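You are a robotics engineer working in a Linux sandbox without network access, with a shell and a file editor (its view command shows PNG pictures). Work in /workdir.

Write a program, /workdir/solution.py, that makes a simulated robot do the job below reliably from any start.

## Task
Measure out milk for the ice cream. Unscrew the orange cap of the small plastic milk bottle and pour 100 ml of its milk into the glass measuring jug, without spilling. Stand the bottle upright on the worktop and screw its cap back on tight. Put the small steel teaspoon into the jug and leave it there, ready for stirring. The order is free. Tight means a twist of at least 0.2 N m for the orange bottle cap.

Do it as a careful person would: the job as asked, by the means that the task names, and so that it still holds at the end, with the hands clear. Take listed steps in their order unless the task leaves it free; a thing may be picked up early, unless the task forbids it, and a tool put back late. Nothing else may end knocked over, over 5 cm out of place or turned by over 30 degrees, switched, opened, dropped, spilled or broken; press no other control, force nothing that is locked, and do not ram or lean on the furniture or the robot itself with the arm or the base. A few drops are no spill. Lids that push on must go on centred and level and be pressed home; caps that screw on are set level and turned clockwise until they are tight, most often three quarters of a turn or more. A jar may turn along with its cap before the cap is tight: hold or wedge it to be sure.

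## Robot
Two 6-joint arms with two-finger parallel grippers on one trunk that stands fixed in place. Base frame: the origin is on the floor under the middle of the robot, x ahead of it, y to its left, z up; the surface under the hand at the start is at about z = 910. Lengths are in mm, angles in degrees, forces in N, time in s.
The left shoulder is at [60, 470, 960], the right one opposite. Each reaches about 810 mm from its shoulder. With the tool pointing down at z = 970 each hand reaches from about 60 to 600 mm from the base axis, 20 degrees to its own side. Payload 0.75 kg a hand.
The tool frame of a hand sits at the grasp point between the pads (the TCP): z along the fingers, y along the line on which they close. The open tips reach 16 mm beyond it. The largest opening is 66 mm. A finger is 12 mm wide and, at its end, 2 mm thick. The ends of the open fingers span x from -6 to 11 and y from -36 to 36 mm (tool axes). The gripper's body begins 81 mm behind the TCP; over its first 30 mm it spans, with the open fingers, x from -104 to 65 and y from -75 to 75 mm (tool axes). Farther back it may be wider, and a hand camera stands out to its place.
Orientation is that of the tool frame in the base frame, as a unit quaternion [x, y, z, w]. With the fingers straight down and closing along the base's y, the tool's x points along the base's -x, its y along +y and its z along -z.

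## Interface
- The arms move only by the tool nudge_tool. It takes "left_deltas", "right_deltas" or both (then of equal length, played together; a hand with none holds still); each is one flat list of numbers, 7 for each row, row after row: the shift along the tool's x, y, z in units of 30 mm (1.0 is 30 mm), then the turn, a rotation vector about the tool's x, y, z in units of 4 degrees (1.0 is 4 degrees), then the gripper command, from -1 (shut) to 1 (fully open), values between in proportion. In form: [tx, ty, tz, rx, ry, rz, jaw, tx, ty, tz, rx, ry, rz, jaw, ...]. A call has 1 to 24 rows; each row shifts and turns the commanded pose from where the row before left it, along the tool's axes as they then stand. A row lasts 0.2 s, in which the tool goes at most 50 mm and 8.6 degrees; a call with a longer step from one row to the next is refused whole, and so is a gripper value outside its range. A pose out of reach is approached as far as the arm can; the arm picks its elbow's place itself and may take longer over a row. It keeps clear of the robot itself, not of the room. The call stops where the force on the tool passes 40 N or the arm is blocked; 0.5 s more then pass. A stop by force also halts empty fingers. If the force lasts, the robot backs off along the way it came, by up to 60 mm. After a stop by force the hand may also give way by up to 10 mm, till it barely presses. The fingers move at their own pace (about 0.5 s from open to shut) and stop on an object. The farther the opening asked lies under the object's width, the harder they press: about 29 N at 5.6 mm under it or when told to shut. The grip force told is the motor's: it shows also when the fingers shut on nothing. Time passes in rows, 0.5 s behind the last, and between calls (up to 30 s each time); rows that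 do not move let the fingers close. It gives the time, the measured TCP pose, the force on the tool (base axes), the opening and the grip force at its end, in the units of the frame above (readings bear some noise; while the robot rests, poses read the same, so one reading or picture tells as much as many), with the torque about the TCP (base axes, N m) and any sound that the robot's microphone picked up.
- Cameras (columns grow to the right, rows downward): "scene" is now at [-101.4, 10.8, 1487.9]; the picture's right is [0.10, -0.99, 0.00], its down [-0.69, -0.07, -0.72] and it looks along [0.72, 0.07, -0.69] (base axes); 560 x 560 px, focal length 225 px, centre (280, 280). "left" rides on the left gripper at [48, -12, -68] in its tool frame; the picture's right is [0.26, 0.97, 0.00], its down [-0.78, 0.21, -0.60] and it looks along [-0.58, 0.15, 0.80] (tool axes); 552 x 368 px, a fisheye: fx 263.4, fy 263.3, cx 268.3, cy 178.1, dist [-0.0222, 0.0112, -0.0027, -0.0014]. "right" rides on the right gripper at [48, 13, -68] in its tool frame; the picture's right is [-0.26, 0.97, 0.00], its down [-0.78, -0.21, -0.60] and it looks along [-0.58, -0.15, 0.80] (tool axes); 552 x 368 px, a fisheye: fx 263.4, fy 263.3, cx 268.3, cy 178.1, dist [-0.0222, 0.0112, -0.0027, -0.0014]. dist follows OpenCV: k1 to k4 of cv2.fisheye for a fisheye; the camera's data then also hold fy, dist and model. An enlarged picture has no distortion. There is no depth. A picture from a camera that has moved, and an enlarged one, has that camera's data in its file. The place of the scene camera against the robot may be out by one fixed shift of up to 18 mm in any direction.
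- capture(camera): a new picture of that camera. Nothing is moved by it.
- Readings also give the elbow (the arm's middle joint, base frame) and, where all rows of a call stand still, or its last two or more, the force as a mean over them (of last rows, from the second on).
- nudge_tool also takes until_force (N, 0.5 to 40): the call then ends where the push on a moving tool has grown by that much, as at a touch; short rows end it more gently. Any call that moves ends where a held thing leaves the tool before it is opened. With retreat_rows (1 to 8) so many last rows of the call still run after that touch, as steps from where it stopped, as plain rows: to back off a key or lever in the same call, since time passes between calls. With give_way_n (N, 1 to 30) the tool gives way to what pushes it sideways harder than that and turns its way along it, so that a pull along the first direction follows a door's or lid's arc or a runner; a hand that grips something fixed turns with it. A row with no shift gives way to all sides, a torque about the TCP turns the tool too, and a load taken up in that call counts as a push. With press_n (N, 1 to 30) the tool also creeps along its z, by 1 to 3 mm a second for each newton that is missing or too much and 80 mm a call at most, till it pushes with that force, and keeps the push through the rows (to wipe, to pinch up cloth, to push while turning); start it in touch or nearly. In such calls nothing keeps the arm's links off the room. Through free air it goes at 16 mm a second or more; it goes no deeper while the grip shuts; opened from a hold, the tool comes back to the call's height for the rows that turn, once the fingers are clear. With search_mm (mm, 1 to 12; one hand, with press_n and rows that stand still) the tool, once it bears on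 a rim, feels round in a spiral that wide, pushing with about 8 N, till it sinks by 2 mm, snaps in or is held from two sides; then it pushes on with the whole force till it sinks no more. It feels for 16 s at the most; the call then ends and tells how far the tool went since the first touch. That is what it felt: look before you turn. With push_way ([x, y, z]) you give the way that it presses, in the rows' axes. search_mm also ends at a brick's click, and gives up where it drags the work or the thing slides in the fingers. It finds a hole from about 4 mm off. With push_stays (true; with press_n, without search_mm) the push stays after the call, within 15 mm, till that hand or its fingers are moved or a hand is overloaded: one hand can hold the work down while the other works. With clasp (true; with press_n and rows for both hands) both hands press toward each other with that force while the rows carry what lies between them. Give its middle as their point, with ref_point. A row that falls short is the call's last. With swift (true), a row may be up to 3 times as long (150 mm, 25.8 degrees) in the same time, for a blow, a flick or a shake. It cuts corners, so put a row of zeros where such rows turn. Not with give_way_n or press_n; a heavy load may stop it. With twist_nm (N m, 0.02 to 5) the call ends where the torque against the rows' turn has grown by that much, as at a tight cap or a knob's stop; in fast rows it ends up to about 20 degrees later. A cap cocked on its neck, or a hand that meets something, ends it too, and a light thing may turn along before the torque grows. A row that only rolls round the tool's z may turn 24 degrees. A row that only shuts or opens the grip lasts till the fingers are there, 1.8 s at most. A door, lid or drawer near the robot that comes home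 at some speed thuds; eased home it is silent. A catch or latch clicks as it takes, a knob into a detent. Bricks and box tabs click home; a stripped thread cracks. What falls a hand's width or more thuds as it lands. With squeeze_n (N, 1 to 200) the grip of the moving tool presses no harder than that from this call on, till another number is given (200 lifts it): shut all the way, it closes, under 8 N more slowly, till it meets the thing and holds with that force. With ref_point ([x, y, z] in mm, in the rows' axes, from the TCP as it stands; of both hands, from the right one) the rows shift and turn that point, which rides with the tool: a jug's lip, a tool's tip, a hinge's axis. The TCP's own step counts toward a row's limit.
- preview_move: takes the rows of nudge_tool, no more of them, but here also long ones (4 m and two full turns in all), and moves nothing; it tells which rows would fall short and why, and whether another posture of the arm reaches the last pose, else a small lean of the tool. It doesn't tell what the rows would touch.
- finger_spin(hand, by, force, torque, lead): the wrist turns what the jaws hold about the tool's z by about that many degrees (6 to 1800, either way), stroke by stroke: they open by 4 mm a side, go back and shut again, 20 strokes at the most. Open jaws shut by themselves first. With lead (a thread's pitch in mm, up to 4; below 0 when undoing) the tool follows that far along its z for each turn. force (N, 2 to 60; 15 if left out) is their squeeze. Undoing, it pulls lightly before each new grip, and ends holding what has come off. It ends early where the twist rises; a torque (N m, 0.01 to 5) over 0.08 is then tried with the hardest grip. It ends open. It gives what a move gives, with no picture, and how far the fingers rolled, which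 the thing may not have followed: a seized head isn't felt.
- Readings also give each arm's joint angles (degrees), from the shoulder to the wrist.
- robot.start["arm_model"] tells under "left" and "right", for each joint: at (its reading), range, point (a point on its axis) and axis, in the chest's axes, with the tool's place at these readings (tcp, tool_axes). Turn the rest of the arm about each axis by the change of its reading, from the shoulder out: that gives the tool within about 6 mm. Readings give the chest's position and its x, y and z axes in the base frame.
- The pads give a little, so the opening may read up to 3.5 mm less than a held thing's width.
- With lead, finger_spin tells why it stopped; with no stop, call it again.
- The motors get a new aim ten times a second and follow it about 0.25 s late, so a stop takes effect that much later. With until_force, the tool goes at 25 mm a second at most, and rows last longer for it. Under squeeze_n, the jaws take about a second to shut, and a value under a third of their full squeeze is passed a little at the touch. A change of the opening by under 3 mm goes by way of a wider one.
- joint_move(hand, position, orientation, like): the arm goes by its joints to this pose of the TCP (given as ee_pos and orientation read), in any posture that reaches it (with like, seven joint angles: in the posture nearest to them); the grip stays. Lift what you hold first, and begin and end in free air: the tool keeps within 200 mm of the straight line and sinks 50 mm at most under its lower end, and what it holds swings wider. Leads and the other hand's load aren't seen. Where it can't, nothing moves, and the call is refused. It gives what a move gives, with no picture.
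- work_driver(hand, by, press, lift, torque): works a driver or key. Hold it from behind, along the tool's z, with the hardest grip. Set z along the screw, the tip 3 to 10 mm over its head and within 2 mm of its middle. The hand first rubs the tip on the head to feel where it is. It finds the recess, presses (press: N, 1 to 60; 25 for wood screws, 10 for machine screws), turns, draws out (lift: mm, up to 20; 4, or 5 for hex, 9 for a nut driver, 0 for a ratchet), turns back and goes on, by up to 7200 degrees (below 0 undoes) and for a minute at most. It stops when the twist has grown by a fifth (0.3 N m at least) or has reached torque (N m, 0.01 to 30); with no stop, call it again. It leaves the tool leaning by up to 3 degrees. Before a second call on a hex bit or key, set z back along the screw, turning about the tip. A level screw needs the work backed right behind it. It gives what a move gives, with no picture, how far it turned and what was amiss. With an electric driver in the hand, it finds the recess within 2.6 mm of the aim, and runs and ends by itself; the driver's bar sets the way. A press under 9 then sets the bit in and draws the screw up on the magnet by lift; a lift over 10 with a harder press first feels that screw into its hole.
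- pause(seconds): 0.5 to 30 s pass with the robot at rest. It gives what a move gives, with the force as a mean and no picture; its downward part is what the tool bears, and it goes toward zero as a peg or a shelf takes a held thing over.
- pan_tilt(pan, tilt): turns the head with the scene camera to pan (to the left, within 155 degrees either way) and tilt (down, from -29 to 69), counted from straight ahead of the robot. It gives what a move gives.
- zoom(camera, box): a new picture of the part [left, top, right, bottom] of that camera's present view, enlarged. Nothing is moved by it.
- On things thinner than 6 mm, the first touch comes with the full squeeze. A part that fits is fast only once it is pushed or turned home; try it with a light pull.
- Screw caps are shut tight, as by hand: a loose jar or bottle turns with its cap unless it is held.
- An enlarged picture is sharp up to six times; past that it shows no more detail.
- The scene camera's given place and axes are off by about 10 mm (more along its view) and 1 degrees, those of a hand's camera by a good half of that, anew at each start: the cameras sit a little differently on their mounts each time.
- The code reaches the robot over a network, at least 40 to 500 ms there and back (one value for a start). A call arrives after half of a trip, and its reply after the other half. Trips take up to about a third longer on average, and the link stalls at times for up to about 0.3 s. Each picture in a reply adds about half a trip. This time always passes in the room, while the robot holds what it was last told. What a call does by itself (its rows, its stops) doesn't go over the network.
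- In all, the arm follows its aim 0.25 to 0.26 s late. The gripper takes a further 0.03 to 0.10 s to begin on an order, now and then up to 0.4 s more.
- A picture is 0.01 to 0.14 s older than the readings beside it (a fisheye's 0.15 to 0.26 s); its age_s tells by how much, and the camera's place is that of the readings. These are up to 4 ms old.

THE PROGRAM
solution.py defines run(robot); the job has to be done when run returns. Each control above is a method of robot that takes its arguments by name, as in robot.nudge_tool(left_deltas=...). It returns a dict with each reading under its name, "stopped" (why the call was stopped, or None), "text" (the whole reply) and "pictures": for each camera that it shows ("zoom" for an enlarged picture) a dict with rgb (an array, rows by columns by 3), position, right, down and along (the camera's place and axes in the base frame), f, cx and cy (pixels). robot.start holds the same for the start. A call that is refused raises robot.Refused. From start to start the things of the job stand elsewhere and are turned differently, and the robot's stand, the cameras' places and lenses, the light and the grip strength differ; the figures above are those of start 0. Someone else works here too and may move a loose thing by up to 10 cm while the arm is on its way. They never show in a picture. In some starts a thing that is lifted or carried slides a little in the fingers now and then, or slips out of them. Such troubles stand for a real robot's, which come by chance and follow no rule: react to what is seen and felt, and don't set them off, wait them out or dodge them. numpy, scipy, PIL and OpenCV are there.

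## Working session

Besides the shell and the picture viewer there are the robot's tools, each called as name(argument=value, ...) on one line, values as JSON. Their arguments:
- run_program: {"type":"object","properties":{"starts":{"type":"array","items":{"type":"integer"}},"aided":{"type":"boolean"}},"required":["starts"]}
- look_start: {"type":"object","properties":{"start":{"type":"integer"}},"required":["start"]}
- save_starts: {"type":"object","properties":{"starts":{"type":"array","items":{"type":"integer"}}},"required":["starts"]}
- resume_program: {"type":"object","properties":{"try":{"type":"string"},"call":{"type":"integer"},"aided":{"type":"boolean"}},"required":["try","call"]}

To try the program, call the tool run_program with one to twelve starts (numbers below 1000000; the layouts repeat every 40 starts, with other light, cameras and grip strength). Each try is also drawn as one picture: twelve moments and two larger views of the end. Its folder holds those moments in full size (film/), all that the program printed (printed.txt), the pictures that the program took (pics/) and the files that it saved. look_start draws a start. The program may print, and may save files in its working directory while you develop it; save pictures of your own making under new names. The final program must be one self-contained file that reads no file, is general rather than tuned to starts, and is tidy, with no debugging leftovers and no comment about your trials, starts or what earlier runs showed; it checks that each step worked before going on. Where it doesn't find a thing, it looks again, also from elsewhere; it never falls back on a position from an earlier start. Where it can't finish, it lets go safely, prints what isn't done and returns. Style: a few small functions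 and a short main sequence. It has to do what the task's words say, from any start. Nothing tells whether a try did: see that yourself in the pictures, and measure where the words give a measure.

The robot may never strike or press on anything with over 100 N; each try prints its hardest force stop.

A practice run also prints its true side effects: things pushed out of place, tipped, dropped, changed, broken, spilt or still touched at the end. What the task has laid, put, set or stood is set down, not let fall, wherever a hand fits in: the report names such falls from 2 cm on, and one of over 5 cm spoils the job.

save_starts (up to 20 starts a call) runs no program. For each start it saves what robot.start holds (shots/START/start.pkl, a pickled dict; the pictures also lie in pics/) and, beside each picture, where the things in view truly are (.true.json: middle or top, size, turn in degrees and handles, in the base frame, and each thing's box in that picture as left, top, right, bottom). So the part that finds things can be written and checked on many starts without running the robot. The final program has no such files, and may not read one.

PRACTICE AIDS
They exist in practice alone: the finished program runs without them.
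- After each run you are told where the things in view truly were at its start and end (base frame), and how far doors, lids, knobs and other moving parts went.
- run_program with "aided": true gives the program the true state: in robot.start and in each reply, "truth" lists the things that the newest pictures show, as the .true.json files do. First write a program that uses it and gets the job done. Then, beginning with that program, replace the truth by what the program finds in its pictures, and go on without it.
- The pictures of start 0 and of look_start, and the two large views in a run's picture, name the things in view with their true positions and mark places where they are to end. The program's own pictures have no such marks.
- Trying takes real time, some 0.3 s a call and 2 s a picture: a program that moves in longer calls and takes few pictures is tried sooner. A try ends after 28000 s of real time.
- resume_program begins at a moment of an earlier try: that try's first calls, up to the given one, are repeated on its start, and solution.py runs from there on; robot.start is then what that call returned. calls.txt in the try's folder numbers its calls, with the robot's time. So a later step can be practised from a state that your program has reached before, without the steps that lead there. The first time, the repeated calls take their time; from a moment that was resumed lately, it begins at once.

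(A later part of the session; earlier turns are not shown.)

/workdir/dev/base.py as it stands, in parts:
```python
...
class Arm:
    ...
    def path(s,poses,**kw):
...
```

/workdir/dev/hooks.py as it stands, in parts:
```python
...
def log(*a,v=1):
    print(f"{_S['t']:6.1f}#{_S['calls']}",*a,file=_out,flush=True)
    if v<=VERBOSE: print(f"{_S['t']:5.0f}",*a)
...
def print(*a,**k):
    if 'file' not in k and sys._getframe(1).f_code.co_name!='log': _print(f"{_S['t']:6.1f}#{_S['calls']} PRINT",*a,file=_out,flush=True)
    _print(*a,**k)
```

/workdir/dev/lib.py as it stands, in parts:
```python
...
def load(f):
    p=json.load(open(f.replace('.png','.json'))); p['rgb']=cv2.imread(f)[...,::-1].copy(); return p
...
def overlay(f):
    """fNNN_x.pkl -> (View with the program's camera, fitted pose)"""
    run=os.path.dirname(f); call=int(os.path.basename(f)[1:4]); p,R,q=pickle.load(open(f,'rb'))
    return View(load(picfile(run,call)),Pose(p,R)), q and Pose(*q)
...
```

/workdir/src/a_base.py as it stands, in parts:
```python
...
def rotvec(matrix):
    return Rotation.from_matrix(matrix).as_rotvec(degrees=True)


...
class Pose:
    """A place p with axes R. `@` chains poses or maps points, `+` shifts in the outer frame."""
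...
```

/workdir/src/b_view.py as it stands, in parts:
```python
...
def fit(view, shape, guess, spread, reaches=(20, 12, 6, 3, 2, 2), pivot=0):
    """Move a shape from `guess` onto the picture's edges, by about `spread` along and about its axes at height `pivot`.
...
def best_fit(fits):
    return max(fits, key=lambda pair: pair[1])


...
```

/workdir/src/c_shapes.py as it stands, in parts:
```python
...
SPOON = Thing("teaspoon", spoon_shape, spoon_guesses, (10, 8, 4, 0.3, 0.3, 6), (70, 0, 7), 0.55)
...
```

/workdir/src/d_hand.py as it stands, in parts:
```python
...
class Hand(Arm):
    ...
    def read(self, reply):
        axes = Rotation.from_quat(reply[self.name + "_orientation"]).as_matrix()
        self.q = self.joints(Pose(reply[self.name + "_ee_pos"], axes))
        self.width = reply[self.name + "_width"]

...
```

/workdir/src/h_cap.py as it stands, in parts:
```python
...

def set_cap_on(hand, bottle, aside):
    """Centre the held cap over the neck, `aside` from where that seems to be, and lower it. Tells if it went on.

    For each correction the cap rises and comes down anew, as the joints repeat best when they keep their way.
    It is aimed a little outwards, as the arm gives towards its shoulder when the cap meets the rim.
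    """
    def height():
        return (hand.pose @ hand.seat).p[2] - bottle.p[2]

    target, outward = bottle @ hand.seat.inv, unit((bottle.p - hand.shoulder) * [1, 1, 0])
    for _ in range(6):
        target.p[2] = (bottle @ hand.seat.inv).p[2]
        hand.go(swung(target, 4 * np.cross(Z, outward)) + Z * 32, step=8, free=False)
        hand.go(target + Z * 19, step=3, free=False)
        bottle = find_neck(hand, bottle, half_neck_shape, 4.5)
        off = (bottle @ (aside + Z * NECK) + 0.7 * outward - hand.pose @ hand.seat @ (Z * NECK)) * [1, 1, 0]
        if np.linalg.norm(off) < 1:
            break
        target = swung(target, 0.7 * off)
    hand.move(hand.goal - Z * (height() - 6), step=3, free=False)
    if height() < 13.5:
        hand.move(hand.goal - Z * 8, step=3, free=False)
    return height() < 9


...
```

View /tmp/m.png

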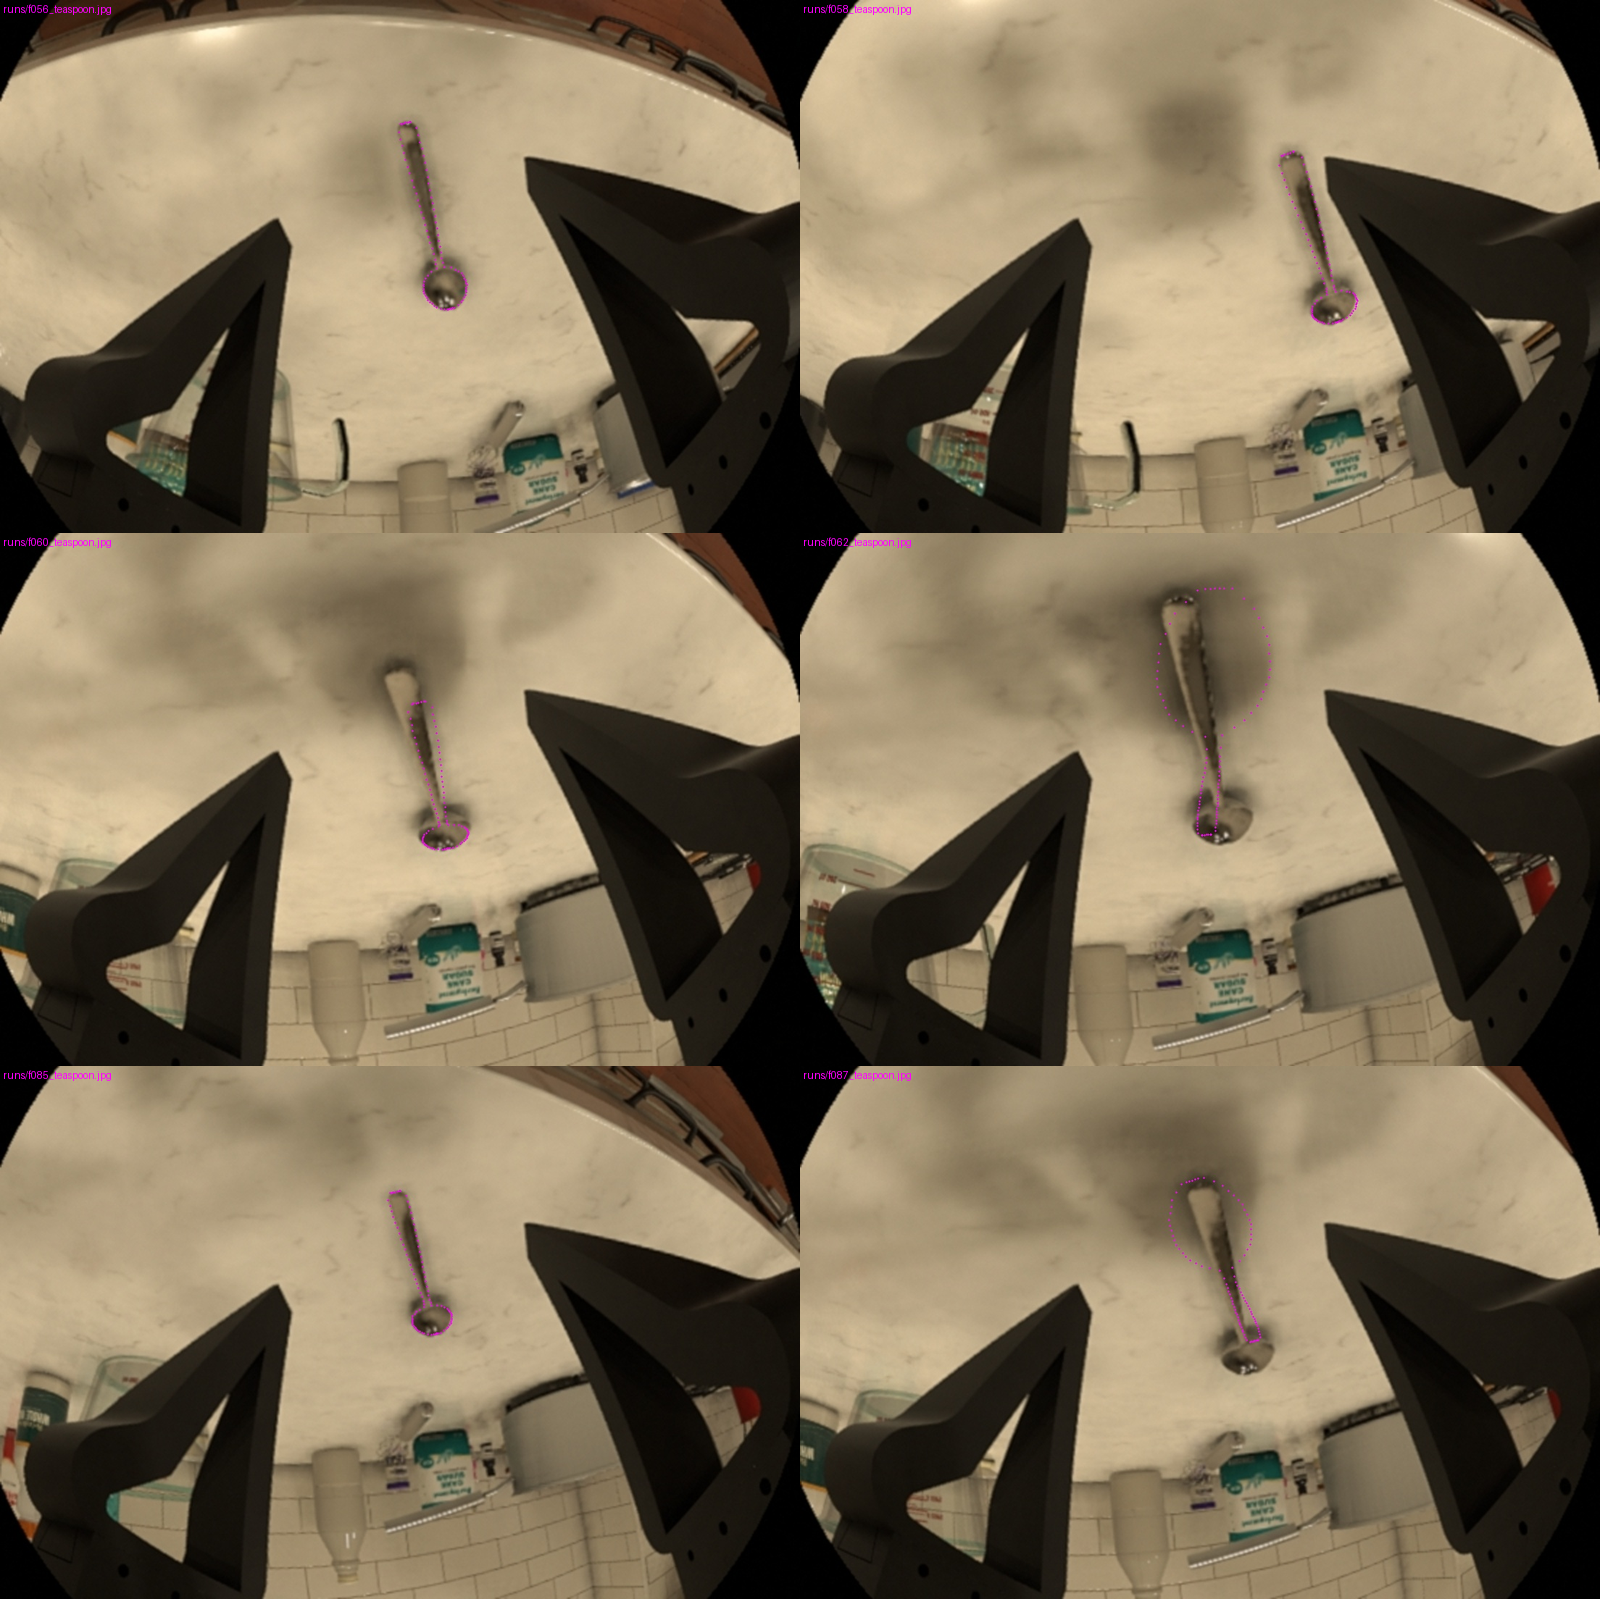

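```bash
cd /workdir; nproc; cat > dev/sp1.py <<'E'
exec(open('/workdir/dev/lib.py').read())
import re
from multiprocessing import Pool
def seq(run):
    out=[]; prev=None; lastmv=None
    for l in open(run+'/log.txt'):
        if ' p=[' in l: lastmv=l
        m=re.match(r'\s*[\d.]+#(\d+) find teaspoon ([\d.]+)',l)
        if m:
            f=f'{run}/f{int(m[1]):03d}_teaspoon.pkl'
            if not os.path.exists(f): continue
            p,R,q=pickle.load(open(f,'rb')); tr=re.search(r'aspoon:\[(.*?)\],([-\d.]+)',l)
            tr=tr and tr[0]
            if p[2]<1300 and prev and q and p[2]<1075: out.append((f,prev,float(m[2]),tr!=ptr))
            prev=q if p[2]<1300 else None; ptr=tr
    return out
def do(a):
    f,prev,qual,moved=a
    try: v,got=overlay(f)
    except Exception as e: return None
    if v.lens is None: return None
    prev=Pose(*prev)
    p,s=best_fit(fit(v,spoon_shape,prev,SPOON.spread,r) for r in((20,12,6,3,2,2),(8,5,3,2)))
    h=lambda p:p@np.array([32,0,5.]); loc=lambda p:(h(p)-h(prev))@prev.R
    return f[5:],round(v.camera.p[2]-910),qual,moved,loc(got).round(),round(float(rotvec(prev.R.T@got.R)[2])),'track',round(s,2),loc(p).round(),round(float(rotvec(prev.R.T@p.R)[2]))
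if __name__=='__main__':
    A=sum((seq(r) for r in sorted(glob.glob('runs/0[56]*')) if os.path.exists(r+'/log.txt')),[])
    with Pool(4) as P:
        for r in P.imap(do,A):
            if r: print(*r)
E
python3 dev/sp1.py 2>&1 | sed 's/  */ /g; s/_teaspoon.pkl//' 
```

```text
2
050_start121/f025 125 0.84 False [0. 0. 0.] 0 track 0.73 [0. 0. 0.] 0
050_start124/f024 133 0.75 False [ 4. 2. -3.] -2 track 0.73 [ 4. 2. -3.] -2
050_start125/f026 127 0.72 False [ 2. -2. -1.] 1 track 0.61 [ 2. -1. -2.] 0
050_start125/f054 136 0.63 False [ 0. 1. -4.] -1 track 0.54 [ 0. 1. -4.] -1
050_start125/f084 122 0.62 False [-0. 0. 0.] -1 track 0.46 [-0. 0. -0.] -1
050_start127/f023 124 0.75 False [1. 2. 1.] 0 track 0.63 [1. 2. 1.] 0
050_start127/f050 83 0.69 False [-9. 7. 6.] 0 track 0.54 [-1. 2. -4.] 1
050_start127/f078 136 0.64 False [ 2. 2. -3.] -2 track 0.5 [ 13. 3. -12.] -2
050_start128/f027 127 0.75 False [-4. 1. -7.] -1 track 0.63 [-1. 0. 0.] 0
050_start129/f023 138 0.63 False [-0. 0. 1.] 0 track 0.63 [-0. 0. 1.] 0
050_start131/f025 138 0.79 False [ 1. -1. 0.] 0 track 0.79 [ 1. -0. -0.] 0
050_start133/f026 128 0.48 False [ 0. 50. 11.] 41 track 0.14 [ 9. -2. -1.] 1
050_start133/f040 124 0.69 False [ 1. -4. -1.] 2 track 0.67 [ 3. -1. -3.] -1
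050_start133/f072 96 0.7 False [-1. -2. 1.] 0 track 0.62 [-1. -2. 0.] 0
051_start140/f024 122 0.7 False [-1. -1. 4.] 0 track 0.6 [-0. -1. 4.] 0
051_start142/f023 115 0.65 False [-1. 0. 2.] -1 track 0.66 [-1. 1. 1.] -1
051_start143/f024 135 0.69 False [-0. -0. -2.] 0 track 0.61 [ 1. -0. -5.] 1
051_start146/f027 134 0.79 False [ 2. -2. 1.] 0 track 0.72 [ 3. -2. 0.] 0
051_start146/f075 133 0.66 False [-5. 2. -7.] 0 track 0.41 [-1. 2. 0.] -1
051_start146/f107 94 0.6 False [-8. 3. 4.] 0 track 0.5 [-7. 2. 4.] 1
051_start150/f023 135 0.59 False [-41. 27. -14.] 2 track 0.12 [ 8. 16. 3.] 3
051_start150/f025 121 0.57 False [-40. 12. 0.] 1 track 0.15 [-4. 12. -2.] -9
051_start150/f027 127 0.58 False [-11. -2. 14.] -1 track 0.54 [ 4. -0. 2.] -2
051_start150/f061 106 0.68 False [-6. 3. 11.] 0 track 0.56 [-2. 3. 9.] 0
051_start161/f027 138 0.73 False [-1. 1. 4.] 0 track 0.64 [-1. 1. 4.] 0
051_start167/f023 131 0.78 False [1. 2. 0.] 0 track 0.67 [ 1. 2. -0.] 0
051_start171/f023 129 0.6 False [-57. -5. 0.] 0 track 0.2 [ 2. 1. -4.] 0
051_start171/f025 128 0.66 False [-37. -3. -1.] 0 track 0.32 [-6. 1. -0.] 3
051_start171/f027 128 0.75 False [-1. 1. 2.] 0 track 0.64 [-1. 1. 1.] 0
055_start160/f023 131 0.78 False [ 2. -0. 1.] -1 track 0.74 [ 2. -0. 1.] -1
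055_start162/f023 130 0.74 False [-2. -2. 1.] 1 track 0.7 [-2. -2. 0.] 1
055_start163/f023 113 0.64 False [-1. 2. 1.] -1 track 0.62 [-1. 2. 0.] -1
055_start166/f025 135 0.81 False [-0. 0. -1.] 0 track 0.77 [-0. 0. -1.] 0
055_start170/f026 129 0.67 False [-2. -3. 1.] 0 track 0.69 [-2. -3. 1.] 0
055_start172/f023 124 0.67 False [ 2. 1. -1.] 0 track 0.65 [ 2. 0. -2.] 1
055_start174/f023 132 0.77 False [ 2. -2. -2.] 0 track 0.62 [-1. -1. -1.] 0
055_start176/f024 138 0.73 False [-1. 0. 0.] 0 track 0.55 [-1. 1. 0.] 0
055_start177/f026 131 0.71 False [ 0. -1. 1.] 0 track 0.56 [ 1. -1. 1.] 0
055_start178/f023 132 0.7 False [-0. 2. -1.] 0 track 0.55 [-0. 2. -1.] 0
055_start179/f025 129 0.69 False [ 2. -0. -2.] 0 track 0.57 [ 3. -0. -3.] 0
055_start181/f027 131 0.76 False [-2. 1. 1.] 0 track 0.63 [-2. 1. 1.] 0
056_start181/f027 130 0.76 False [-1. 1. 1.] 0 track 0.64 [-1. 1. 1.] 0
056_start184/f026 122 0.72 False [-0. 0. 1.] 0 track 0.61 [-0. 0. 1.] 0
056_start186/f026 124 0.64 False [-17. -2. 13.] 0 track 0.65 [ 2. -1. 0.] 0
056_start186/f028 130 0.79 False [ 18. 2. -12.] 0 track 0.81 [ 18. 2. -13.] 0
056_start186/f030 118 0.68 False [-1. -2. 0.] 0 track 0.55 [-0. -2. -0.] 0
056_start186/f071 110 0.55 False [28. 8. -9.] 0 track 0.45 [-4. 4. 1.] 1
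056_start186/f073 89 0.48 False [3. 2. 2.] 0 track 0.53 [4. 2. 1.] 0
056_start187/f024 128 0.82 False [-1. 0. -0.] 0 track 0.77 [-1. -0. -1.] 0
056_start188/f023 131 0.76 False [ 0. -0. 1.] 1 track 0.69 [ 0. -0. 1.] 1
056_start189/f026 126 0.45 False [14. 68. 6.] 33 track 0.0 [0. 0. 0.] 0
056_start189/f037 124 0.74 False [1. 1. 2.] -1 track 0.63 [3. 2. 1.] -1
056_start191/f023 124 0.75 False [ 0. 0. -4.] -1 track 0.62 [ 0. 0. -4.] -1
056_start191/f053 116 0.62 False [-4. -2. 6.] 1 track 0.4 [-4. -2. 6.] 1
056_start193/f026 125 0.75 False [-1. 2. 1.] 0 track 0.82 [-1. 2. 1.] 0
056_start194/f023 131 0.65 False [-2. 1. 1.] 0 track 0.6 [-1. 1. 1.] 0
056_start196/f023 129 0.74 False [ 2. 1. -0.] -1 track 0.56 [-0. 0. 2.] 0
056_start197/f026 119 0.71 False [ 4. 0. -2.] 0 track 0.68 [ 4. 0. -2.] 0
056_start198/f023 113 0.74 False [ 2. 2. -1.] 0 track 0.67 [ 2. 2. -1.] 0
057_start189/f026 123 0.72 False [ 3. -4. 1.] 2 track 0.64 [3. 0. 1.] -1
057_start199/f023 125 0.69 False [ 4. 1. -3.] 0 track 0.66 [ 4. 1. -4.] 0
057_start201/f027 138 0.8 False [-0. 1. 2.] 0 track 0.69 [-0. 1. 2.] 0
057_start204/f024 120 0.74 False [-1. -1. 2.] 0 track 0.66 [-1. -1. 2.] 0
060_start3012/f023 121 0.7 False [-8. -1. 5.] 1 track 0.6 [ 1. -0. -1.] 1
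066_start11041/f025 137 0.62 True [41. 38. -6.] 3 track 0.01 [ -1. -11. -0.] -1
066_start11041/f027 123 0.78 False [12. 8. 1.] -3 track 0.66 [16. 9. -2.] -3
066_start11041/f062 117 0.73 False [-5. 2. -0.] 0 track 0.41 [ 6. 2. -3.] 0
066_start160/f023 130 0.79 False [2. 1. 1.] -1 track 0.79 [3. 1. 1.] -1
066_start177/f023 131 0.7 False [ 1. -1. 1.] 0 track 0.55 [ 2. -1. 0.] 0
066_start179/f023 128 0.69 False [ 3. -0. -2.] 0 track 0.6 [ 2. -0. -3.] 0
066_start188/f023 131 0.72 False [-1. 2. 1.] -1 track 0.63 [-0. 2. 1.] -1
066_start196/f026 129 0.74 False [-1. 1. 3.] 0 track 0.59 [-1. 0. 2.] 0
066_start3012/f023 120 0.66 False [ 0. -0. 1.] 1 track 0.59 [ 0. -0. 0.] 1
066_start4015/f023 139 0.76 False [-1. 1. 1.] 0 track 0.7 [-1. 1. 1.] 0
066_start4015/f058 110 0.66 True [31. 35. -0.] 10 track 0.0 [0. 0. 0.] 0
066_start4015/f060 90 0.63 False [27. 1. -8.] -3 track 0.63 [-3. -1. 1.] 0
066_start4015/f062 86 0.58 False [43. -6. 13.] 175 track 0.51 [-9. -1. 3.] 1
066_start4015/f087 92 0.64 False [ 80. 3. -15.] -177 track 0.6 [-3. -0. 1.] 0
```

```bash
cd /workdir; grep -H "TEXT" runs/05*/log.txt runs/06*/log.txt | sed 's/runs\///; s/log.txt//' | cut -c1-230 | sed 's/  */ /g; s/approached as far as the arm can//; s/(1 is at the shoulder)//' | head -60
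```

```text
064_start11041/: 414.2#312 TEXT ['heard: thud']
064_start201/: 342.9#266 TEXT ['heard: thud']
064_start7026/: 62.9#50 TEXT ['heard: thud']
066_start4015/: 159.0#89 TEXT ['right hand out of reach, : row 8 (row 8: joint 6 at its end ; short by 7.0 mm and 3.0 degrees)']
066_start4015/: 186.2#101 TEXT ['right hand out of reach, : row 2 (row 2: joint 5 at its end ; short by 24.0 mm and 1.0 degrees)']
066_start4015/: 187.4#102 TEXT ['right hand out of reach, : row 2 (row 2: joint 5, 6 at its end ; short by 12.0 mm and 7.0 degrees)']
066_start4015/: 188.1#103 TEXT ['right hand out of reach, : row 1 (row 1: joint 5, 6 at its end ; short by 11.0 mm and 7.0 degrees)']
```

```bash
cd /workdir; for s in 3012 160 188 177 196 11041 179; do echo == $s; grep -E "set_cap_on|forced|tight|PRINT|MARK m2" runs/066_start$s/log.txt | cut -c1-110 | tr '\n' ';' | sed 's/ \+/ /g; s/set_cap_on //g' | cut -c1-1500; echo; done; n=$(grep -n "neck was not seen" runs/066_start160/log.txt | cut -d: -f1); sed -n "$((n-14)),$((n+8))p" runs/066_start160/log.txt | cut -c1-190 | sed 's/  */ /g'; n=$(grep -n "neck was not seen" runs/065_start3012/log.txt | cut -d: -f1); sed -n "$((n-14)),$((n+8))p" runs/065_start3012/log.txt | cut -c1-190 | sed 's/  */ /g'
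```

```text
== 3012
 391.6#220 MARK m2 220; 391.6#220 PRINT The jug holds 102 ml.; 415.6#235 r True [1. 1.3 3.4]; 416.8#236 forced fail 1 -160.0; 435.0#244 r False [-0. 3.1 15.1]; 446.8#254 r True [-0.6 0.5 3.5]; 453.2#256 forced fail 2 -68.0; 471.5#264 r False [ 1.4 3. 15.2]; 482.2#273 r False [-0.9 2. 14.6]; 492.5#282 r False [ 1.4 0.7 14.6]; 500.0#288 r True [-0.3 0.4 3.4]; 501.4#289 forced fail 3 -152.0; 521.0#298 r True [0.2 0.6 3.1]; 540.0#302 tight [-0.27, 0.24, 0.04]; 562.7#312 PRINT All done.;

== 160
 382.5#211 MARK m2 211; 382.5#211 PRINT The jug holds 96 ml.; 407.8#226 r True [1.3 1.1 4.4]; 408.9#227 forced fail 1 -156.0; 432.1#240 r True [2.9 2. 4. ]; 438.5#242 forced fail 2 -65.0; 453.6#249 PRINT Trying again, as the bottle's neck was not seen.; 472.5#264 r True [1.5 1.7 4.6]; 473.9#265 forced fail 3 -149.0; 502.1#282 r True [-0.9 0.9 4.3]; 521.0#286 tight [-0.32, 0.22, 0.53]; 543.7#297 PRINT All done.;

== 188
 351.7#207 MARK m2 207; 351.7#207 PRINT The jug holds 99 ml.; 371.3#220 l False [ 1.5 -1.8 14.5]; 396.0#245 l False [ 5.1 0.8 15. ]; 406.5#255 l False [ 4.4 -4.8 14.4]; 417.0#265 l True [2.1 0.2 3.4]; 418.0#266 forced fail 1 154.0; 440.6#279 l True [ 2.7 -0.5 3.2]; 446.9#281 forced fail 2 62.0; 469.8#294 l True [ 2.9 -0.3 2.9]; 471.2#295 forced fail 3 146.0; 497.1#312 l True [ 4.1 -0.2 3.1]; 515.4#316 tight [-0.1, -0.36, 0.05]; 539.9#327 PRINT All done.;

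== 177
 250.5#161 PRINT Trying again, as the bottle slid in the fingers.; 431.2#244 MARK m2 244; 431.2#244 PRINT The jug holds 96 ml.; 450.8#255 r True [0.5 2.1 4. ]; 451.8#256 forced fail 1 -158.0; 473.3#268 r False [ 1. 4.1 17.3]; 488.1#282 r True [-1.6 1.8 7.5]; 494.3#284 forced fail 2 -66.0; 516.0#296 r False [-1. 4.7 19.2]; 534.5#314 r True [-3.1 2.7 8.7]; 535.9#315 forced fail 3 -150.0; 562.6#332 r True [-2.7 2. 10.3]; 582.0#336 tight [0.19, -0.09, 0.65]; 603.7#346 PRINT All done.;

== 196
 415.8#222 MARK m2 222; 415.8#222 PRINT The jug holds 105 ml.; 440.3#237 r True [1.4 2.1 3.6]; 441.5#238 forced fail 1 -157.0; 466.0#251 r True [3.3 3.3 3.9]; 472.5#253 forced fail 2 -66.0; 495.7#265 r False [ 4.2 3.1 15.1]; 506.8#274 r False [ 5.9 5.3 15.3]; 531.9#296 r True [3.2 5.6 4.1]; 533.4#297 forced fail 3 -150.0; 557.9#310 r True [3.6 4.7 3.9]; 577.1#314 tight [0.22, -0.38, 0.61]; 599.9#324 PRINT All done.;

== 11041
 466.0#251 MARK m2 251; 466.0#251 PRINT The jug holds 101 ml.; 489.0#265 l True [ 1.6 -2.7 4.7]; 490.1#266 forced fail 1 158.0; 516.7#282 l False [ 2.9 -1.3 15.8]; 528.2#292 l True [ 1.8 -4. 4.7]; 534.6#294 forced fail 2 66.0; 558.5#307 l True [ 3.3 -1.3 4.6]; 560.0#308 forced fail 3 150.0; 592.6#329 l True [ 3.3 -1.8 4.8]; 611.6#333 tight [0.5, 0.49, 0.46]; 637.7#344 PRINT All done.;

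== 179
 386.1#223 MARK m2 223; 386.1#223 PRINT The jug holds 102 ml.; 412.6#242 r True [2. 1.9 3.2]; 413.7#243 forced fail 1 -161.0; 436.6#256 r True [3. 1.4 2.6]; 442.8#258 forced fail 2 -69.0; 460.5#266 r False [ 2.1 1.3 14.3]; 467.6#272 r True [1.9 0.6 2.9]; 469.0#273 forced fail 3 -153.0; 491.6#286 r True [1.8 1.5 2.8]; 510.4#290 tight [0.07, 0.05, 0.66]; 532.3#300 PRINT All done.;

 428.1#238 r neck cap-neck [ 1.3 0.8 19.8] true [ 1. 1. 20.]
 430.9#239 r p=[ 401.2 -151. 1098.5] dp=[ 1.5 -2.7 1.8] dR=[-0.1 -0.5 -0.1] q=[ 44 24 48 2 110 -160] F=[19.1, 16.6, 11.7] M=[-0.28, 0.27, -0.02] w=38.9
 432.1#240 r p=[ 400.6 -151.3 1094.4] dp=[ 0.9 -3. 5.7] dR=[ 0.5 -1.1 -0.1] q=[ 44 23 51 2 107 -160] F=[18.2, 16.7, 14.6] M=[-0.3, 0.32, 0.0] w=38.9
 432.1#240 r set_cap_on True [2.9 2. 4. ]
 438.5#242 r p=[ 399.6 -150.8 1093.9] dp=[-0. -2.9 6.1] dR=[ 0.3 -1.1 0.1] q=[ 44 23 52 2 107 -65] F=[5.5, 4.6, 1.0] M=[0.06, -0.11, 0.04] w=38.9
 438.5#242 twist None -65.0 [0.06, -0.11, 0.04]
 438.5#242 forced fail 2 -65.0
 450.5#245 r p=[ 400.5 -151.5 1094.6] dp=[ 0.8 -3.1 0.9] dR=[-0.2 -0.4 -0.5] q=[ 44 24 50 2 109 -172] F=[-14.7, -13.1, -7.1] M=[0.09, -0.18, -0.06] w=38.9
 450.5#245 twist None -172.0 [0.09, -0.18, -0.06]
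 452.0#246 r p=[ 397.9 -150.8 1120.1] dp=[ 1.6 -2.2 -2.1] dR=[ 0.1 -0.2 -0.3] q=[ 44 27 40 3 116 -160] F=[-16.6, -16.8, -14.1] M=[0.16, -0.3, 0.01] w=38.9
 453.6#247 r p=[ 401.6 -152.9 1111.3] dp=[ 1.2 -2.7 1.8] dR=[ 0.2 -0.4 -0.2] q=[ 44 26 44 1 113 -161] F=[14.6, 13.9, 8.8] M=[-0.09, 0.19, 0.08] w=38.9
 453.6#248 fit held_cap_shape 0.91 [ 403.2 -151.9 930.8] r[ 0.4 -0.3 -40.5] d [0. 0. 0.1]
 453.6#248 r capseat 38.9 [ 0.3 -0.1 5.5] le cap:[388.0, -146.0, 1105.0],-23.0,1 bottle:[386.0, -145.0, 1000.0],20.0,0
 453.6#249 fit half_neck_shape 0.27 [ 397.4 -151.5 903.7] r[ 0. 0. -40.3] d [-1.7 -1.5 -6.2]
 453.6#249 PRINT Trying again, as the bottle's neck was not seen.
 456.3#250 r p=[ 382.9 -170.5 1154.4] dp=[ 2.6 -1.4 -0.8] dR=[-0.2 -0.4 -0.1] q=[ 44 24 37 1 122 -161] F=[1.5, 0.3, -7.3] M=[0.29, -0.15, 0.1] w=38.9
 457.3#251 r p=[ 374.3 -168.2 1158.3] dp=[ 1.5 -1.7 -0.7] dR=[-0.2 -0.4 -0.1] q=[ 45 23 38 1 122 -160] F=[19.6, 17.6, 14.8] M=[-0.02, -0.1, 0.01] w=38.9
 458.3#252 r p=[ 378.4 -162.8 1133.3] dp=[ 1.3 -0.4 1.2] dR=[-0.1 -0.5 -0.6] q=[ 45 21 47 1 115 -159] F=[19.4, 16.9, 14.0] M=[-0.23, 0.23, 0.06] w=38.9
 458.3#253 fit held_cap_shape 0.89 [ 380.1 -163. 952.7] r[ 0. -0.5 -40.9] d [-0. 0. -0.]
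 458.3#253 r capseat 38.9 [ 0.3 -0.2 5.5] le cap:[365.0, -156.0, 1126.0],-23.0,1 bottle:[386.0, -145.0, 1000.0],20.0,0
 458.3#254 fit neck_shape 0.77 [ 400.1 -151. 909.5] r[ 0. 0. -40.3] d [ 0.2 -0.6 0. ]
 458.3#254 r neck cap-neck [-21.4 -11.6 43.3] true [-21. -11. 42.]
 462.2#255 r p=[ 395.6 -149.2 1121.7] dp=[-1.6 -0.9 -0.3] dR=[-0.3 -0.1 0.3] q=[ 44 27 39 2 117 -160] F=[-17.8, -16.3, -15.0] M=[0.11, -0.28, -0.08] w=38.9
 584.2#402 r capseat 38.6 [-0.7 -0. 8.6] le cap:[380.0, -111.0, 1107.0],-122.0,2 bottle:[378.0, -110.0, 1001.0],-75.0,2
 584.2#403 fit half_neck_shape 0.89 [ 376.7 -109.9 914.7] r[ 0. 0. -39.8] d [0.5 0.1 1.7]
 584.2#403 r neck cap-neck [ 1.9 1.7 21. ] true [ 2. -1. 21.]
 586.9#404 r p=[ 369.2 -112.4 1126.5] dp=[ 0. 1.3 -1.3] dR=[ 0.1 0.3 -0.1] q=[ 49 28 37 0 113 -161] F=[-1.3, -1.3, -9.3] M=[0.23, -0.31, -0.01] w=38.6
 588.9#405 r p=[ 376.7 -111.4 1121.1] dp=[-0.8 -0.8 5. ] dR=[ 0.3 -0.2 0.7] q=[ 49 29 37 -2 112 -162] F=[12.9, 16.0, 13.0] M=[-0.27, 0.3, 0.01] w=38.6
 588.9#406 fit held_cap_shape 1.0 [ 382. -104.2 937.6] r[ 2.9 -1. -39.1] d [-0.1 -0.1 -0.1]
 588.9#406 r capseat 38.6 [-0.8 -0. 8.7] le cap:[377.0, -114.0, 1111.0],-122.0,1 bottle:[378.0, -110.0, 1001.0],-75.0,2
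 588.9#407 fit half_neck_shape 0.95 [ 377.7 -110. 912.8] r[ 0. 0. -39.8] d [-0.5 -0.1 -1.9]
 588.9#407 r neck cap-neck [-1.1 -1. 24.6] true [-1. -4. 24.]
 591.7#408 r p=[ 370.8 -111.6 1123.1] dp=[ 0.5 1.2 -3. ] dR=[-0.2 0.6 0. ] q=[ 49 28 37 0 113 -161] F=[14.4, 16.8, 9.0] M=[0.24, -0.31, -0.02] w=38.6
 593.8#409 r p=[ 381.6 -107. 1114.9] dp=[1.7 1. 0.3] dR=[0.1 0.2 0.8] q=[ 49 30 36 -1 112 -163] F=[-18.0, -20.6, -16.8] M=[0.27, -0.13, 0.0] w=38.6
 593.8#410 fit held_cap_shape 0.98 [387. -99.3 931.7] r[ 3. -1. -39.] d [0.1 0.1 0.2]
 593.8#410 r capseat 38.6 [-0.6 -0.1 8.5] le cap:[382.0, -109.0, 1104.0],-122.0,2 bottle:[378.0, -110.0, 1001.0],-75.0,2
 593.8#411 fit half_neck_shape 0.2 [ 379.5 -108.5 920.2] r[ 0. 0. -39.8] d [ 1.8 -0. 7.4]
 593.8#411 PRINT Trying again, as the bottle's neck was not seen.
 596.5#412 r p=[ 359.9 -132.3 1152.4] dp=[ 2.2 0.8 -1.8] dR=[-0.4 0.5 0.9] q=[ 49 25 36 -2 117 -163] F=[12.4, 16.7, 10.2] M=[0.22, -0.32, -0.09] w=38.6
 597.6#413 r p=[ 344.8 -133.4 1154.5] dp=[ 3.1 2. -2.3] dR=[-0.2 0. -0. ] q=[ 50 25 36 -2 120 -160] F=[-11.8, -14.7, -17.5] M=[0.31, -0.24, 0.09] w=38.6
 598.7#414 r p=[ 353.5 -122.8 1130.8] dp=[ 0.4 -1. -5.3] dR=[-0.9 0.8 -0. ] q=[ 50 27 38 -2 117 -160] F=[3.6, 4.6, 10.2] M=[-0.34, 0.24, -0.02] w=38.6
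 598.7#415 fit held_cap_shape 0.93 [ 350.2 -126.3 947.2] r[ -1.1 0.4 -39.8] d [-0.2 -0.3 -0.1]
 598.7#415 r capseat 38.6 [-0.9 0.1 8.7] le cap:[354.0, -125.0, 1120.0],-123.0,3 bottle:[378.0, -110.0, 1001.0],-75.0,2
 598.7#416 fit neck_shape 0.63 [ 377.7 -110. 912.4] r[ 0. 0. -39.8] d [0.7 0.3 2.1]
 598.7#416 r neck cap-neck [-25.3 -13.7 34.7] true [-24. -15. 33.]
 603.1#417 r p=[ 364. -117.4 1124.6] dp=[ 0.2 2.7 -0.7] dR=[0.2 0. 1.3] q=[ 49 29 37 0 116 -162] F=[-17.7, -19.5, -16.8] M=[0.11, -0.19, -0.07] w=38.6
```

```bash
cd /workdir; awk '/MARK m2/{f=1} f' runs/066_start177/log.txt | grep -E "capseat|neck_shape|set_cap_on|twist|tight|neck cap" | cut -c1-170 | sed 's/  */ /g'; grep -n -B12 -A12 "bottle slid" runs/066_start177/log.txt | cut -c1-190 | sed 's/  */ /g'
```

```text
 441.8#248 r capseat 39.5 [0.7 0. 7.3] le cap:[347.0, -161.0, 1125.0],164.0,1 bottle:[367.0, -147.0, 1001.0],-147.0,0
 441.8#249 fit neck_shape 0.72 [ 363.6 -135.5 913.1] r[ 0. 0. -39.6] d [-0.2 -0.5 3.2]
 441.8#249 r neck cap-neck [-19.6 -16. 39.5] true [-20. -14. 39.]
 446.7#252 r capseat 39.5 [ 0.9 -0.1 6.9] le cap:[367.0, -146.0, 1105.0],164.0,1 bottle:[366.0, -147.0, 1002.0],-147.0,0
 446.7#253 fit half_neck_shape 0.86 [ 363.1 -135.7 913.5] r[ 0. 0. -39.6] d [-0.5 -0.1 0.3]
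 446.7#253 r neck cap-neck [ 1.2 0.4 18.6] true [ 1. 1. 18.]
 450.8#255 r set_cap_on True [0.5 2.1 4. ]
 451.8#256 twist None -158.0 [-0.24, 0.35, 0.06]
 463.7#259 twist None -174.0 [0.07, -0.06, -0.05]
 466.7#262 r capseat 39.5 [ 0.9 -0.1 7. ] le cap:[367.0, -147.0, 1105.0],164.0,1 bottle:[366.0, -146.0, 1004.0],-148.0,0
 466.7#263 fit half_neck_shape 0.86 [ 363.2 -134.6 915.6] r[ 0. 0. -39.6] d [-0.4 0.9 2.5]
 466.7#263 r neck cap-neck [ 0.6 -1.6 16.1] true [ 1. -1. 16.]
 470.6#266 r capseat 39.5 [ 0.9 -0.1 7. ] le cap:[367.0, -145.0, 1107.0],164.0,0 bottle:[366.0, -146.0, 1004.0],-148.0,0
 470.6#267 fit half_neck_shape 0.86 [ 363. -134.7 916.2] r[ 0. 0. -39.6] d [-0.2 -0.1 0.6]
 470.6#267 r neck cap-neck [ 0.9 0.5 17.8] true [ 1. 1. 17.]
 473.3#268 r set_cap_on False [ 1. 4.1 17.3]
 476.1#271 r capseat 39.5 [ 0.9 -0.1 6.9] le cap:[367.0, -146.0, 1105.0],164.0,1 bottle:[365.0, -147.0, 1005.0],-148.0,0
 476.1#272 fit half_neck_shape 0.73 [ 362.2 -135.2 916.6] r[ 0. 0. -39.6] d [0. 0.4 3.5]
 476.1#272 r neck cap-neck [ 2. -0.2 15.1] true [ 2. 1. 15.]
 480.2#275 r capseat 39.5 [ 0.9 -0.1 6.9] le cap:[366.0, -147.0, 1109.0],164.0,1 bottle:[365.0, -147.0, 1005.0],-148.0,0
 480.2#276 fit half_neck_shape 0.96 [ 362. -135.5 916.7] r[ 0. 0. -39.6] d [-0.2 -0.3 0.1]
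 480.2#276 r neck cap-neck [ 1.2 -0.6 18.9] true [ 1. 0. 19.]
 484.1#279 r capseat 39.5 [ 0.9 -0.1 6.9] le cap:[365.0, -146.0, 1109.0],164.0,1 bottle:[365.0, -147.0, 1006.0],-148.0,0
 484.1#280 fit half_neck_shape 0.96 [ 362. -135.5 917.2] r[ 0. 0. -39.6] d [ 0.1 -0. 0.5]
 484.1#280 r neck cap-neck [-0.1 -0.3 18.4] true [ 0. 1. 18.]
 488.1#282 r set_cap_on True [-1.6 1.8 7.5]
 494.3#284 twist None -66.0 [-0.06, 0.0, 0.07]
 506.2#287 twist None -174.0 [-0.14, 0.01, -0.04]
 509.2#290 r capseat 39.5 [ 0.9 -0.1 7.1] le cap:[366.0, -146.0, 1106.0],165.0,0 bottle:[365.0, -146.0, 1007.0],-148.0,1
 509.2#291 fit half_neck_shape 0.78 [ 360.9 -134.1 918.5] r[ 0. 0. -39.6] d [ 0.3 -0. 5.4]
 509.2#291 r neck cap-neck [ 2.1 -1.5 14.2] true [ 1. 0. 14.]
 513.4#294 r capseat 39.5 [ 0.9 -0.2 6.9] le cap:[366.0, -144.0, 1111.0],165.0,0 bottle:[365.0, -146.0, 1007.0],-148.0,1
 513.4#295 fit half_neck_shape 0.83 [ 360.9 -134. 918.8] r[ 0. 0. -39.6] d [-0.1 0.1 0.3]
 513.4#295 r neck cap-neck [ 1.6 0.7 19.1] true [ 1. 2. 19.]
 516.0#296 r set_cap_on False [-1. 4.7 19.2]
 518.8#299 r capseat 39.5 [ 0.8 -0.1 7.1] le cap:[366.0, -145.0, 1105.0],165.0,0 bottle:[364.0, -146.0, 1006.0],-148.0,1
 518.8#300 fit half_neck_shape 0.65 [ 360.1 -134.5 917.7] r[ 0. 0. -39.6] d [ 0.9 -0.4 4.5]
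 518.8#300 r neck cap-neck [ 2.5 -0.2 14.4] true [ 2. 1. 14.]
 522.9#303 r capseat 39.5 [ 0.9 -0.1 7. ] le cap:[364.0, -145.0, 1109.0],165.0,1 bottle:[364.0, -146.0, 1007.0],-148.0,1
 522.9#304 fit half_neck_shape 0.92 [ 359.9 -134.1 918.1] r[ 0. 0. -39.6] d [-0.1 0.3 0.4]
 522.9#304 r neck cap-neck [ 1.2 -0.6 17.9] true [ 0. 1. 17.]
 526.6#307 r capseat 39.5 [ 1. -0.1 6.8] le cap:[362.0, -143.0, 1109.0],164.0,1 bottle:[364.0, -146.0, 1007.0],-148.0,1
 526.6#308 fit half_neck_shape 0.97 [ 360.6 -133.6 918.8] r[ 0. 0. -39.6] d [ 0.7 -1. 0.7]
 526.6#308 r neck cap-neck [-1. 1.5 18. ] true [-2. 3. 17.]
 530.5#311 r capseat 39.5 [ 1. -0.1 6.8] le cap:[364.0, -144.0, 1112.0],164.0,0 bottle:[364.0, -146.0, 1007.0],-148.0,1
 530.5#312 fit half_neck_shape 0.89 [ 360.2 -134.2 918.8] r[ -0. 0. -39.6] d [-0.5 -0.6 0.1]
 530.5#312 r neck cap-neck [ 0.6 1. 20. ] true [ 0. 2. 20.]
 534.5#314 r set_cap_on True [-3.1 2.7 8.7]
 535.9#315 twist None -150.0 [0.12, -0.25, 0.08]
 547.9#318 twist None -174.0 [0.21, -0.37, -0.08]
 550.7#321 r capseat 39.5 [ 0.9 -0. 7.2] le cap:[366.0, -145.0, 1108.0],164.0,1 bottle:[365.0, -146.0, 1009.0],-148.0,1
 550.7#322 fit half_neck_shape 0.77 [ 361.1 -133.6 920.6] r[ 0. 0. -39.6] d [2. 0.4 7.5]
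 550.7#322 r neck cap-neck [ 1.4 -1.1 14.2] true [ 0. 0. 14.]
 554.8#325 r capseat 39.5 [ 0.9 -0.1 7.1] le cap:[366.0, -144.0, 1113.0],165.0,1 bottle:[365.0, -146.0, 1009.0],-148.0,1
 554.8#326 fit half_neck_shape 0.87 [ 361.1 -134.2 920.2] r[ 0. 0. -39.6] d [ 0. -0.5 -0.4]
 554.8#326 r neck cap-neck [ 1.7 0.2 19.2] true [ 1. 2. 19.]
 558.6#329 r capseat 39.5 [ 0.9 -0.1 7. ] le cap:[365.0, -145.0, 1112.0],164.0,1 bottle:[365.0, -146.0, 1009.0],-148.0,1
 558.6#330 fit half_neck_shape 0.93 [ 361.2 -133.7 920.2] r[ 0. 0. -39.6] d [ 0.1 0.4 -0.1]
 558.6#330 r neck cap-neck [ 0.3 -0.8 18.7] true [ 0. 1. 18.]
 562.6#332 r set_cap_on True [-2.7 2. 10.3]
 580.6#335 twist stopped in row 22 (right hand) 109.0 [-0.25, 0.29, 0.13]
 582.0#336 tight [0.19, -0.09, 0.65]
164- 240.8#151 l p=[ 374.7 -158.5 1005.3] dp=[-1. -0.7 -0.5] dR=[-0.1 -0.1 -0.1] q=[ 72 41 67 -97 31 103] F=[2.1, -3.9, 2.3] M=[-0.04, 0.15, -0.27] w=57.4
165- 241.6#152 l p=[ 374.6 -158.4 1000. ] dp=[-1. -0.5 -0.7] dR=[ 0.1 -0.1 -0.3] q=[ 72 42 67 -99 30 105] F=[1.4, 0.2, 2.3] M=[-0.05, 0.17, -0.25] w=57.4
166- 242.4#153 l p=[ 374.6 -158. 996.3] dp=[-1.1 -0.1 0.5] dR=[-0. -0.1 -0.2] q=[ 72 42 68 -99 31 106] F=[1.7, -4.4, 2.4] M=[-0.05, 0.19, -0.23] w=57.4
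167- 243.2#154 l p=[ 374.7 -158.6 992.9] dp=[-1. -0.8 2.1] dR=[-0.2 -0.2 -0.3] q=[ 72 42 68 -101 31 108] F=[0.7, -1.8, 3.6] M=[-0.01, 0.25, -0.28] w=57.4
168- 244.0#155 l p=[ 374.7 -158.3 993. ] dp=[-1. -0.4 7.3] dR=[-0.5 -0.4 -0.2] q=[ 72 42 68 -102 31 109] F=[0.7, -5.8, 4.4] M=[0.1, 0.36, -0.26] w=57.7
169- 244.8#156 l touch True [-0.9 -0.2 -0.9]
170- 246.9#157 l grip 1 66.0
171- 248.3#158 l p=[ 371.5 -152.1 978. ] dp=[ 2.9 0.3 -0. ] dR=[ 0.5 -0.3 0.1] q=[ 72 42 71 -108 32 115] F=[7.6, -19.0, -3.9] M=[0.06, 0.26, -0.24] w=66.0
172- 249.1#159 l p=[ 369.2 -152. 977.5] dp=[ 0.6 0.4 -0.5] dR=[-0.2 -0.2 0.1] q=[ 72 42 72 -109 33 117] F=[7.0, -19.8, -3.6] M=[0.04, 0.24, -0.22] w=66.0
173- 250.5#160 l grip -1 59.8
174- 250.5#161 fit held_bottle_shape 0.79 [ 369.2 -151.8 910. ] r[ -0.2 -0.7 -40.7] d [ 0.3 0.2 -1. ]
175- 250.5#161 l seat True 59.8 (array([ 0.7, -0.2, 67.6]), array([-0. , 0.4, -0. ])) bottle:[368.0, -146.0, 1000.0],-148.0,0
176: 250.5#161 PRINT Trying again, as the bottle slid in the fingers.
177- 253.8#162 l p=[ 341.1 -124.7 977.9] dp=[ 2.4 1.4 -5.7] dR=[0.2 0.2 0.3] q=[ 74 36 83 -113 37 124] F=[7.4, -21.3, -1.7] M=[-0.1, 0.13, -0.16] w=59.8
178- 255.3#163 l p=[ 341.1 -123.4 999. ] dp=[-0.1 1.4 -3.9] dR=[ 0.4 0.5 -0.1] q=[ 74 34 83 -108 35 118] F=[-1.0, -0.6, -12.9] M=[-0.01, -0.11, -0.01] w=59.8
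179- 255.3#164 fit held_bottle_shape 0.87 [ 340.1 -121.9 930.8] r[ 0.4 0.4 -40.4] d [-0.5 0.6 -0.6]
180- 255.3#164 l seat True 59.8 (array([ 1.2, -0.2, 68.2]), array([-0.1, 0.2, -0. ])) bottle:[340.0, -118.0, 1022.0],-148.0,1
181- 258.6#165 l p=[ 342.7 -122.9 1117.9] dp=[ 1.5 1.8 -0.1] dR=[0.2 0. 0.2] q=[ 74 27 71 -81 34 86] F=[1.2, -0.4, -12.7] M=[-0.06, -0.09, -0.29] w=59.8
182- 258.6#166 fit held_bottle_shape 0.73 [ 342.6 -121.8 1050. ] r[ 0.4 -0.2 -40.2] d [ 0.4 -0. -0.7]
183- 258.6#166 l seat True 59.8 (array([ 0.9, -0.3, 67.9]), array([-0.2, 0.3, -0. ])) bottle:[341.0, -117.0, 1141.0],-148.0,0
184- 258.6#167 find jug 0.76 [586. 106.2 910. ] r[-0. 0. 78.1] ng jug:[591.0, 78.0, 968.0],78.0,0
185- 265.7#168 l p=[ 573.1 232.5 1119.4] dp=[-0.9 1.3 3.5] dR=[-0.7 -0.3 0.2] q=[ 41 14 90 -88 50 100] F=[-14.1, 12.5, -6.5] M=[-0.11, 0.1, -0.24] w=59.0
186- 268.6#169 l p=[ 574. 231.3 1102.5] dp=[ 0. -0. 0.5] dR=[-0.7 -0.3 0.1] q=[ 42 18 88 -90 58 74] F=[-12.2, 13.6, -5.1] M=[-0.23, 0.14, -0.26] w=59.0
187- 271.4#170 l p=[ 574.6 230.6 1088.9] dp=[ 0.6 -0.7 0.8] dR=[-0.2 0.2 0. ] q=[ 44 24 87 -97 67 63] F=[-12.7, 13.9, -5.4] M=[-0.2, 0.23, -0.24] w=59.0
188- 275.0#172 find jug 0.68 [586.3 106.2 909.8] r[-0. 0. 78.] ng jug:[591.0, 78.0, 968.0],78.0,0
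```

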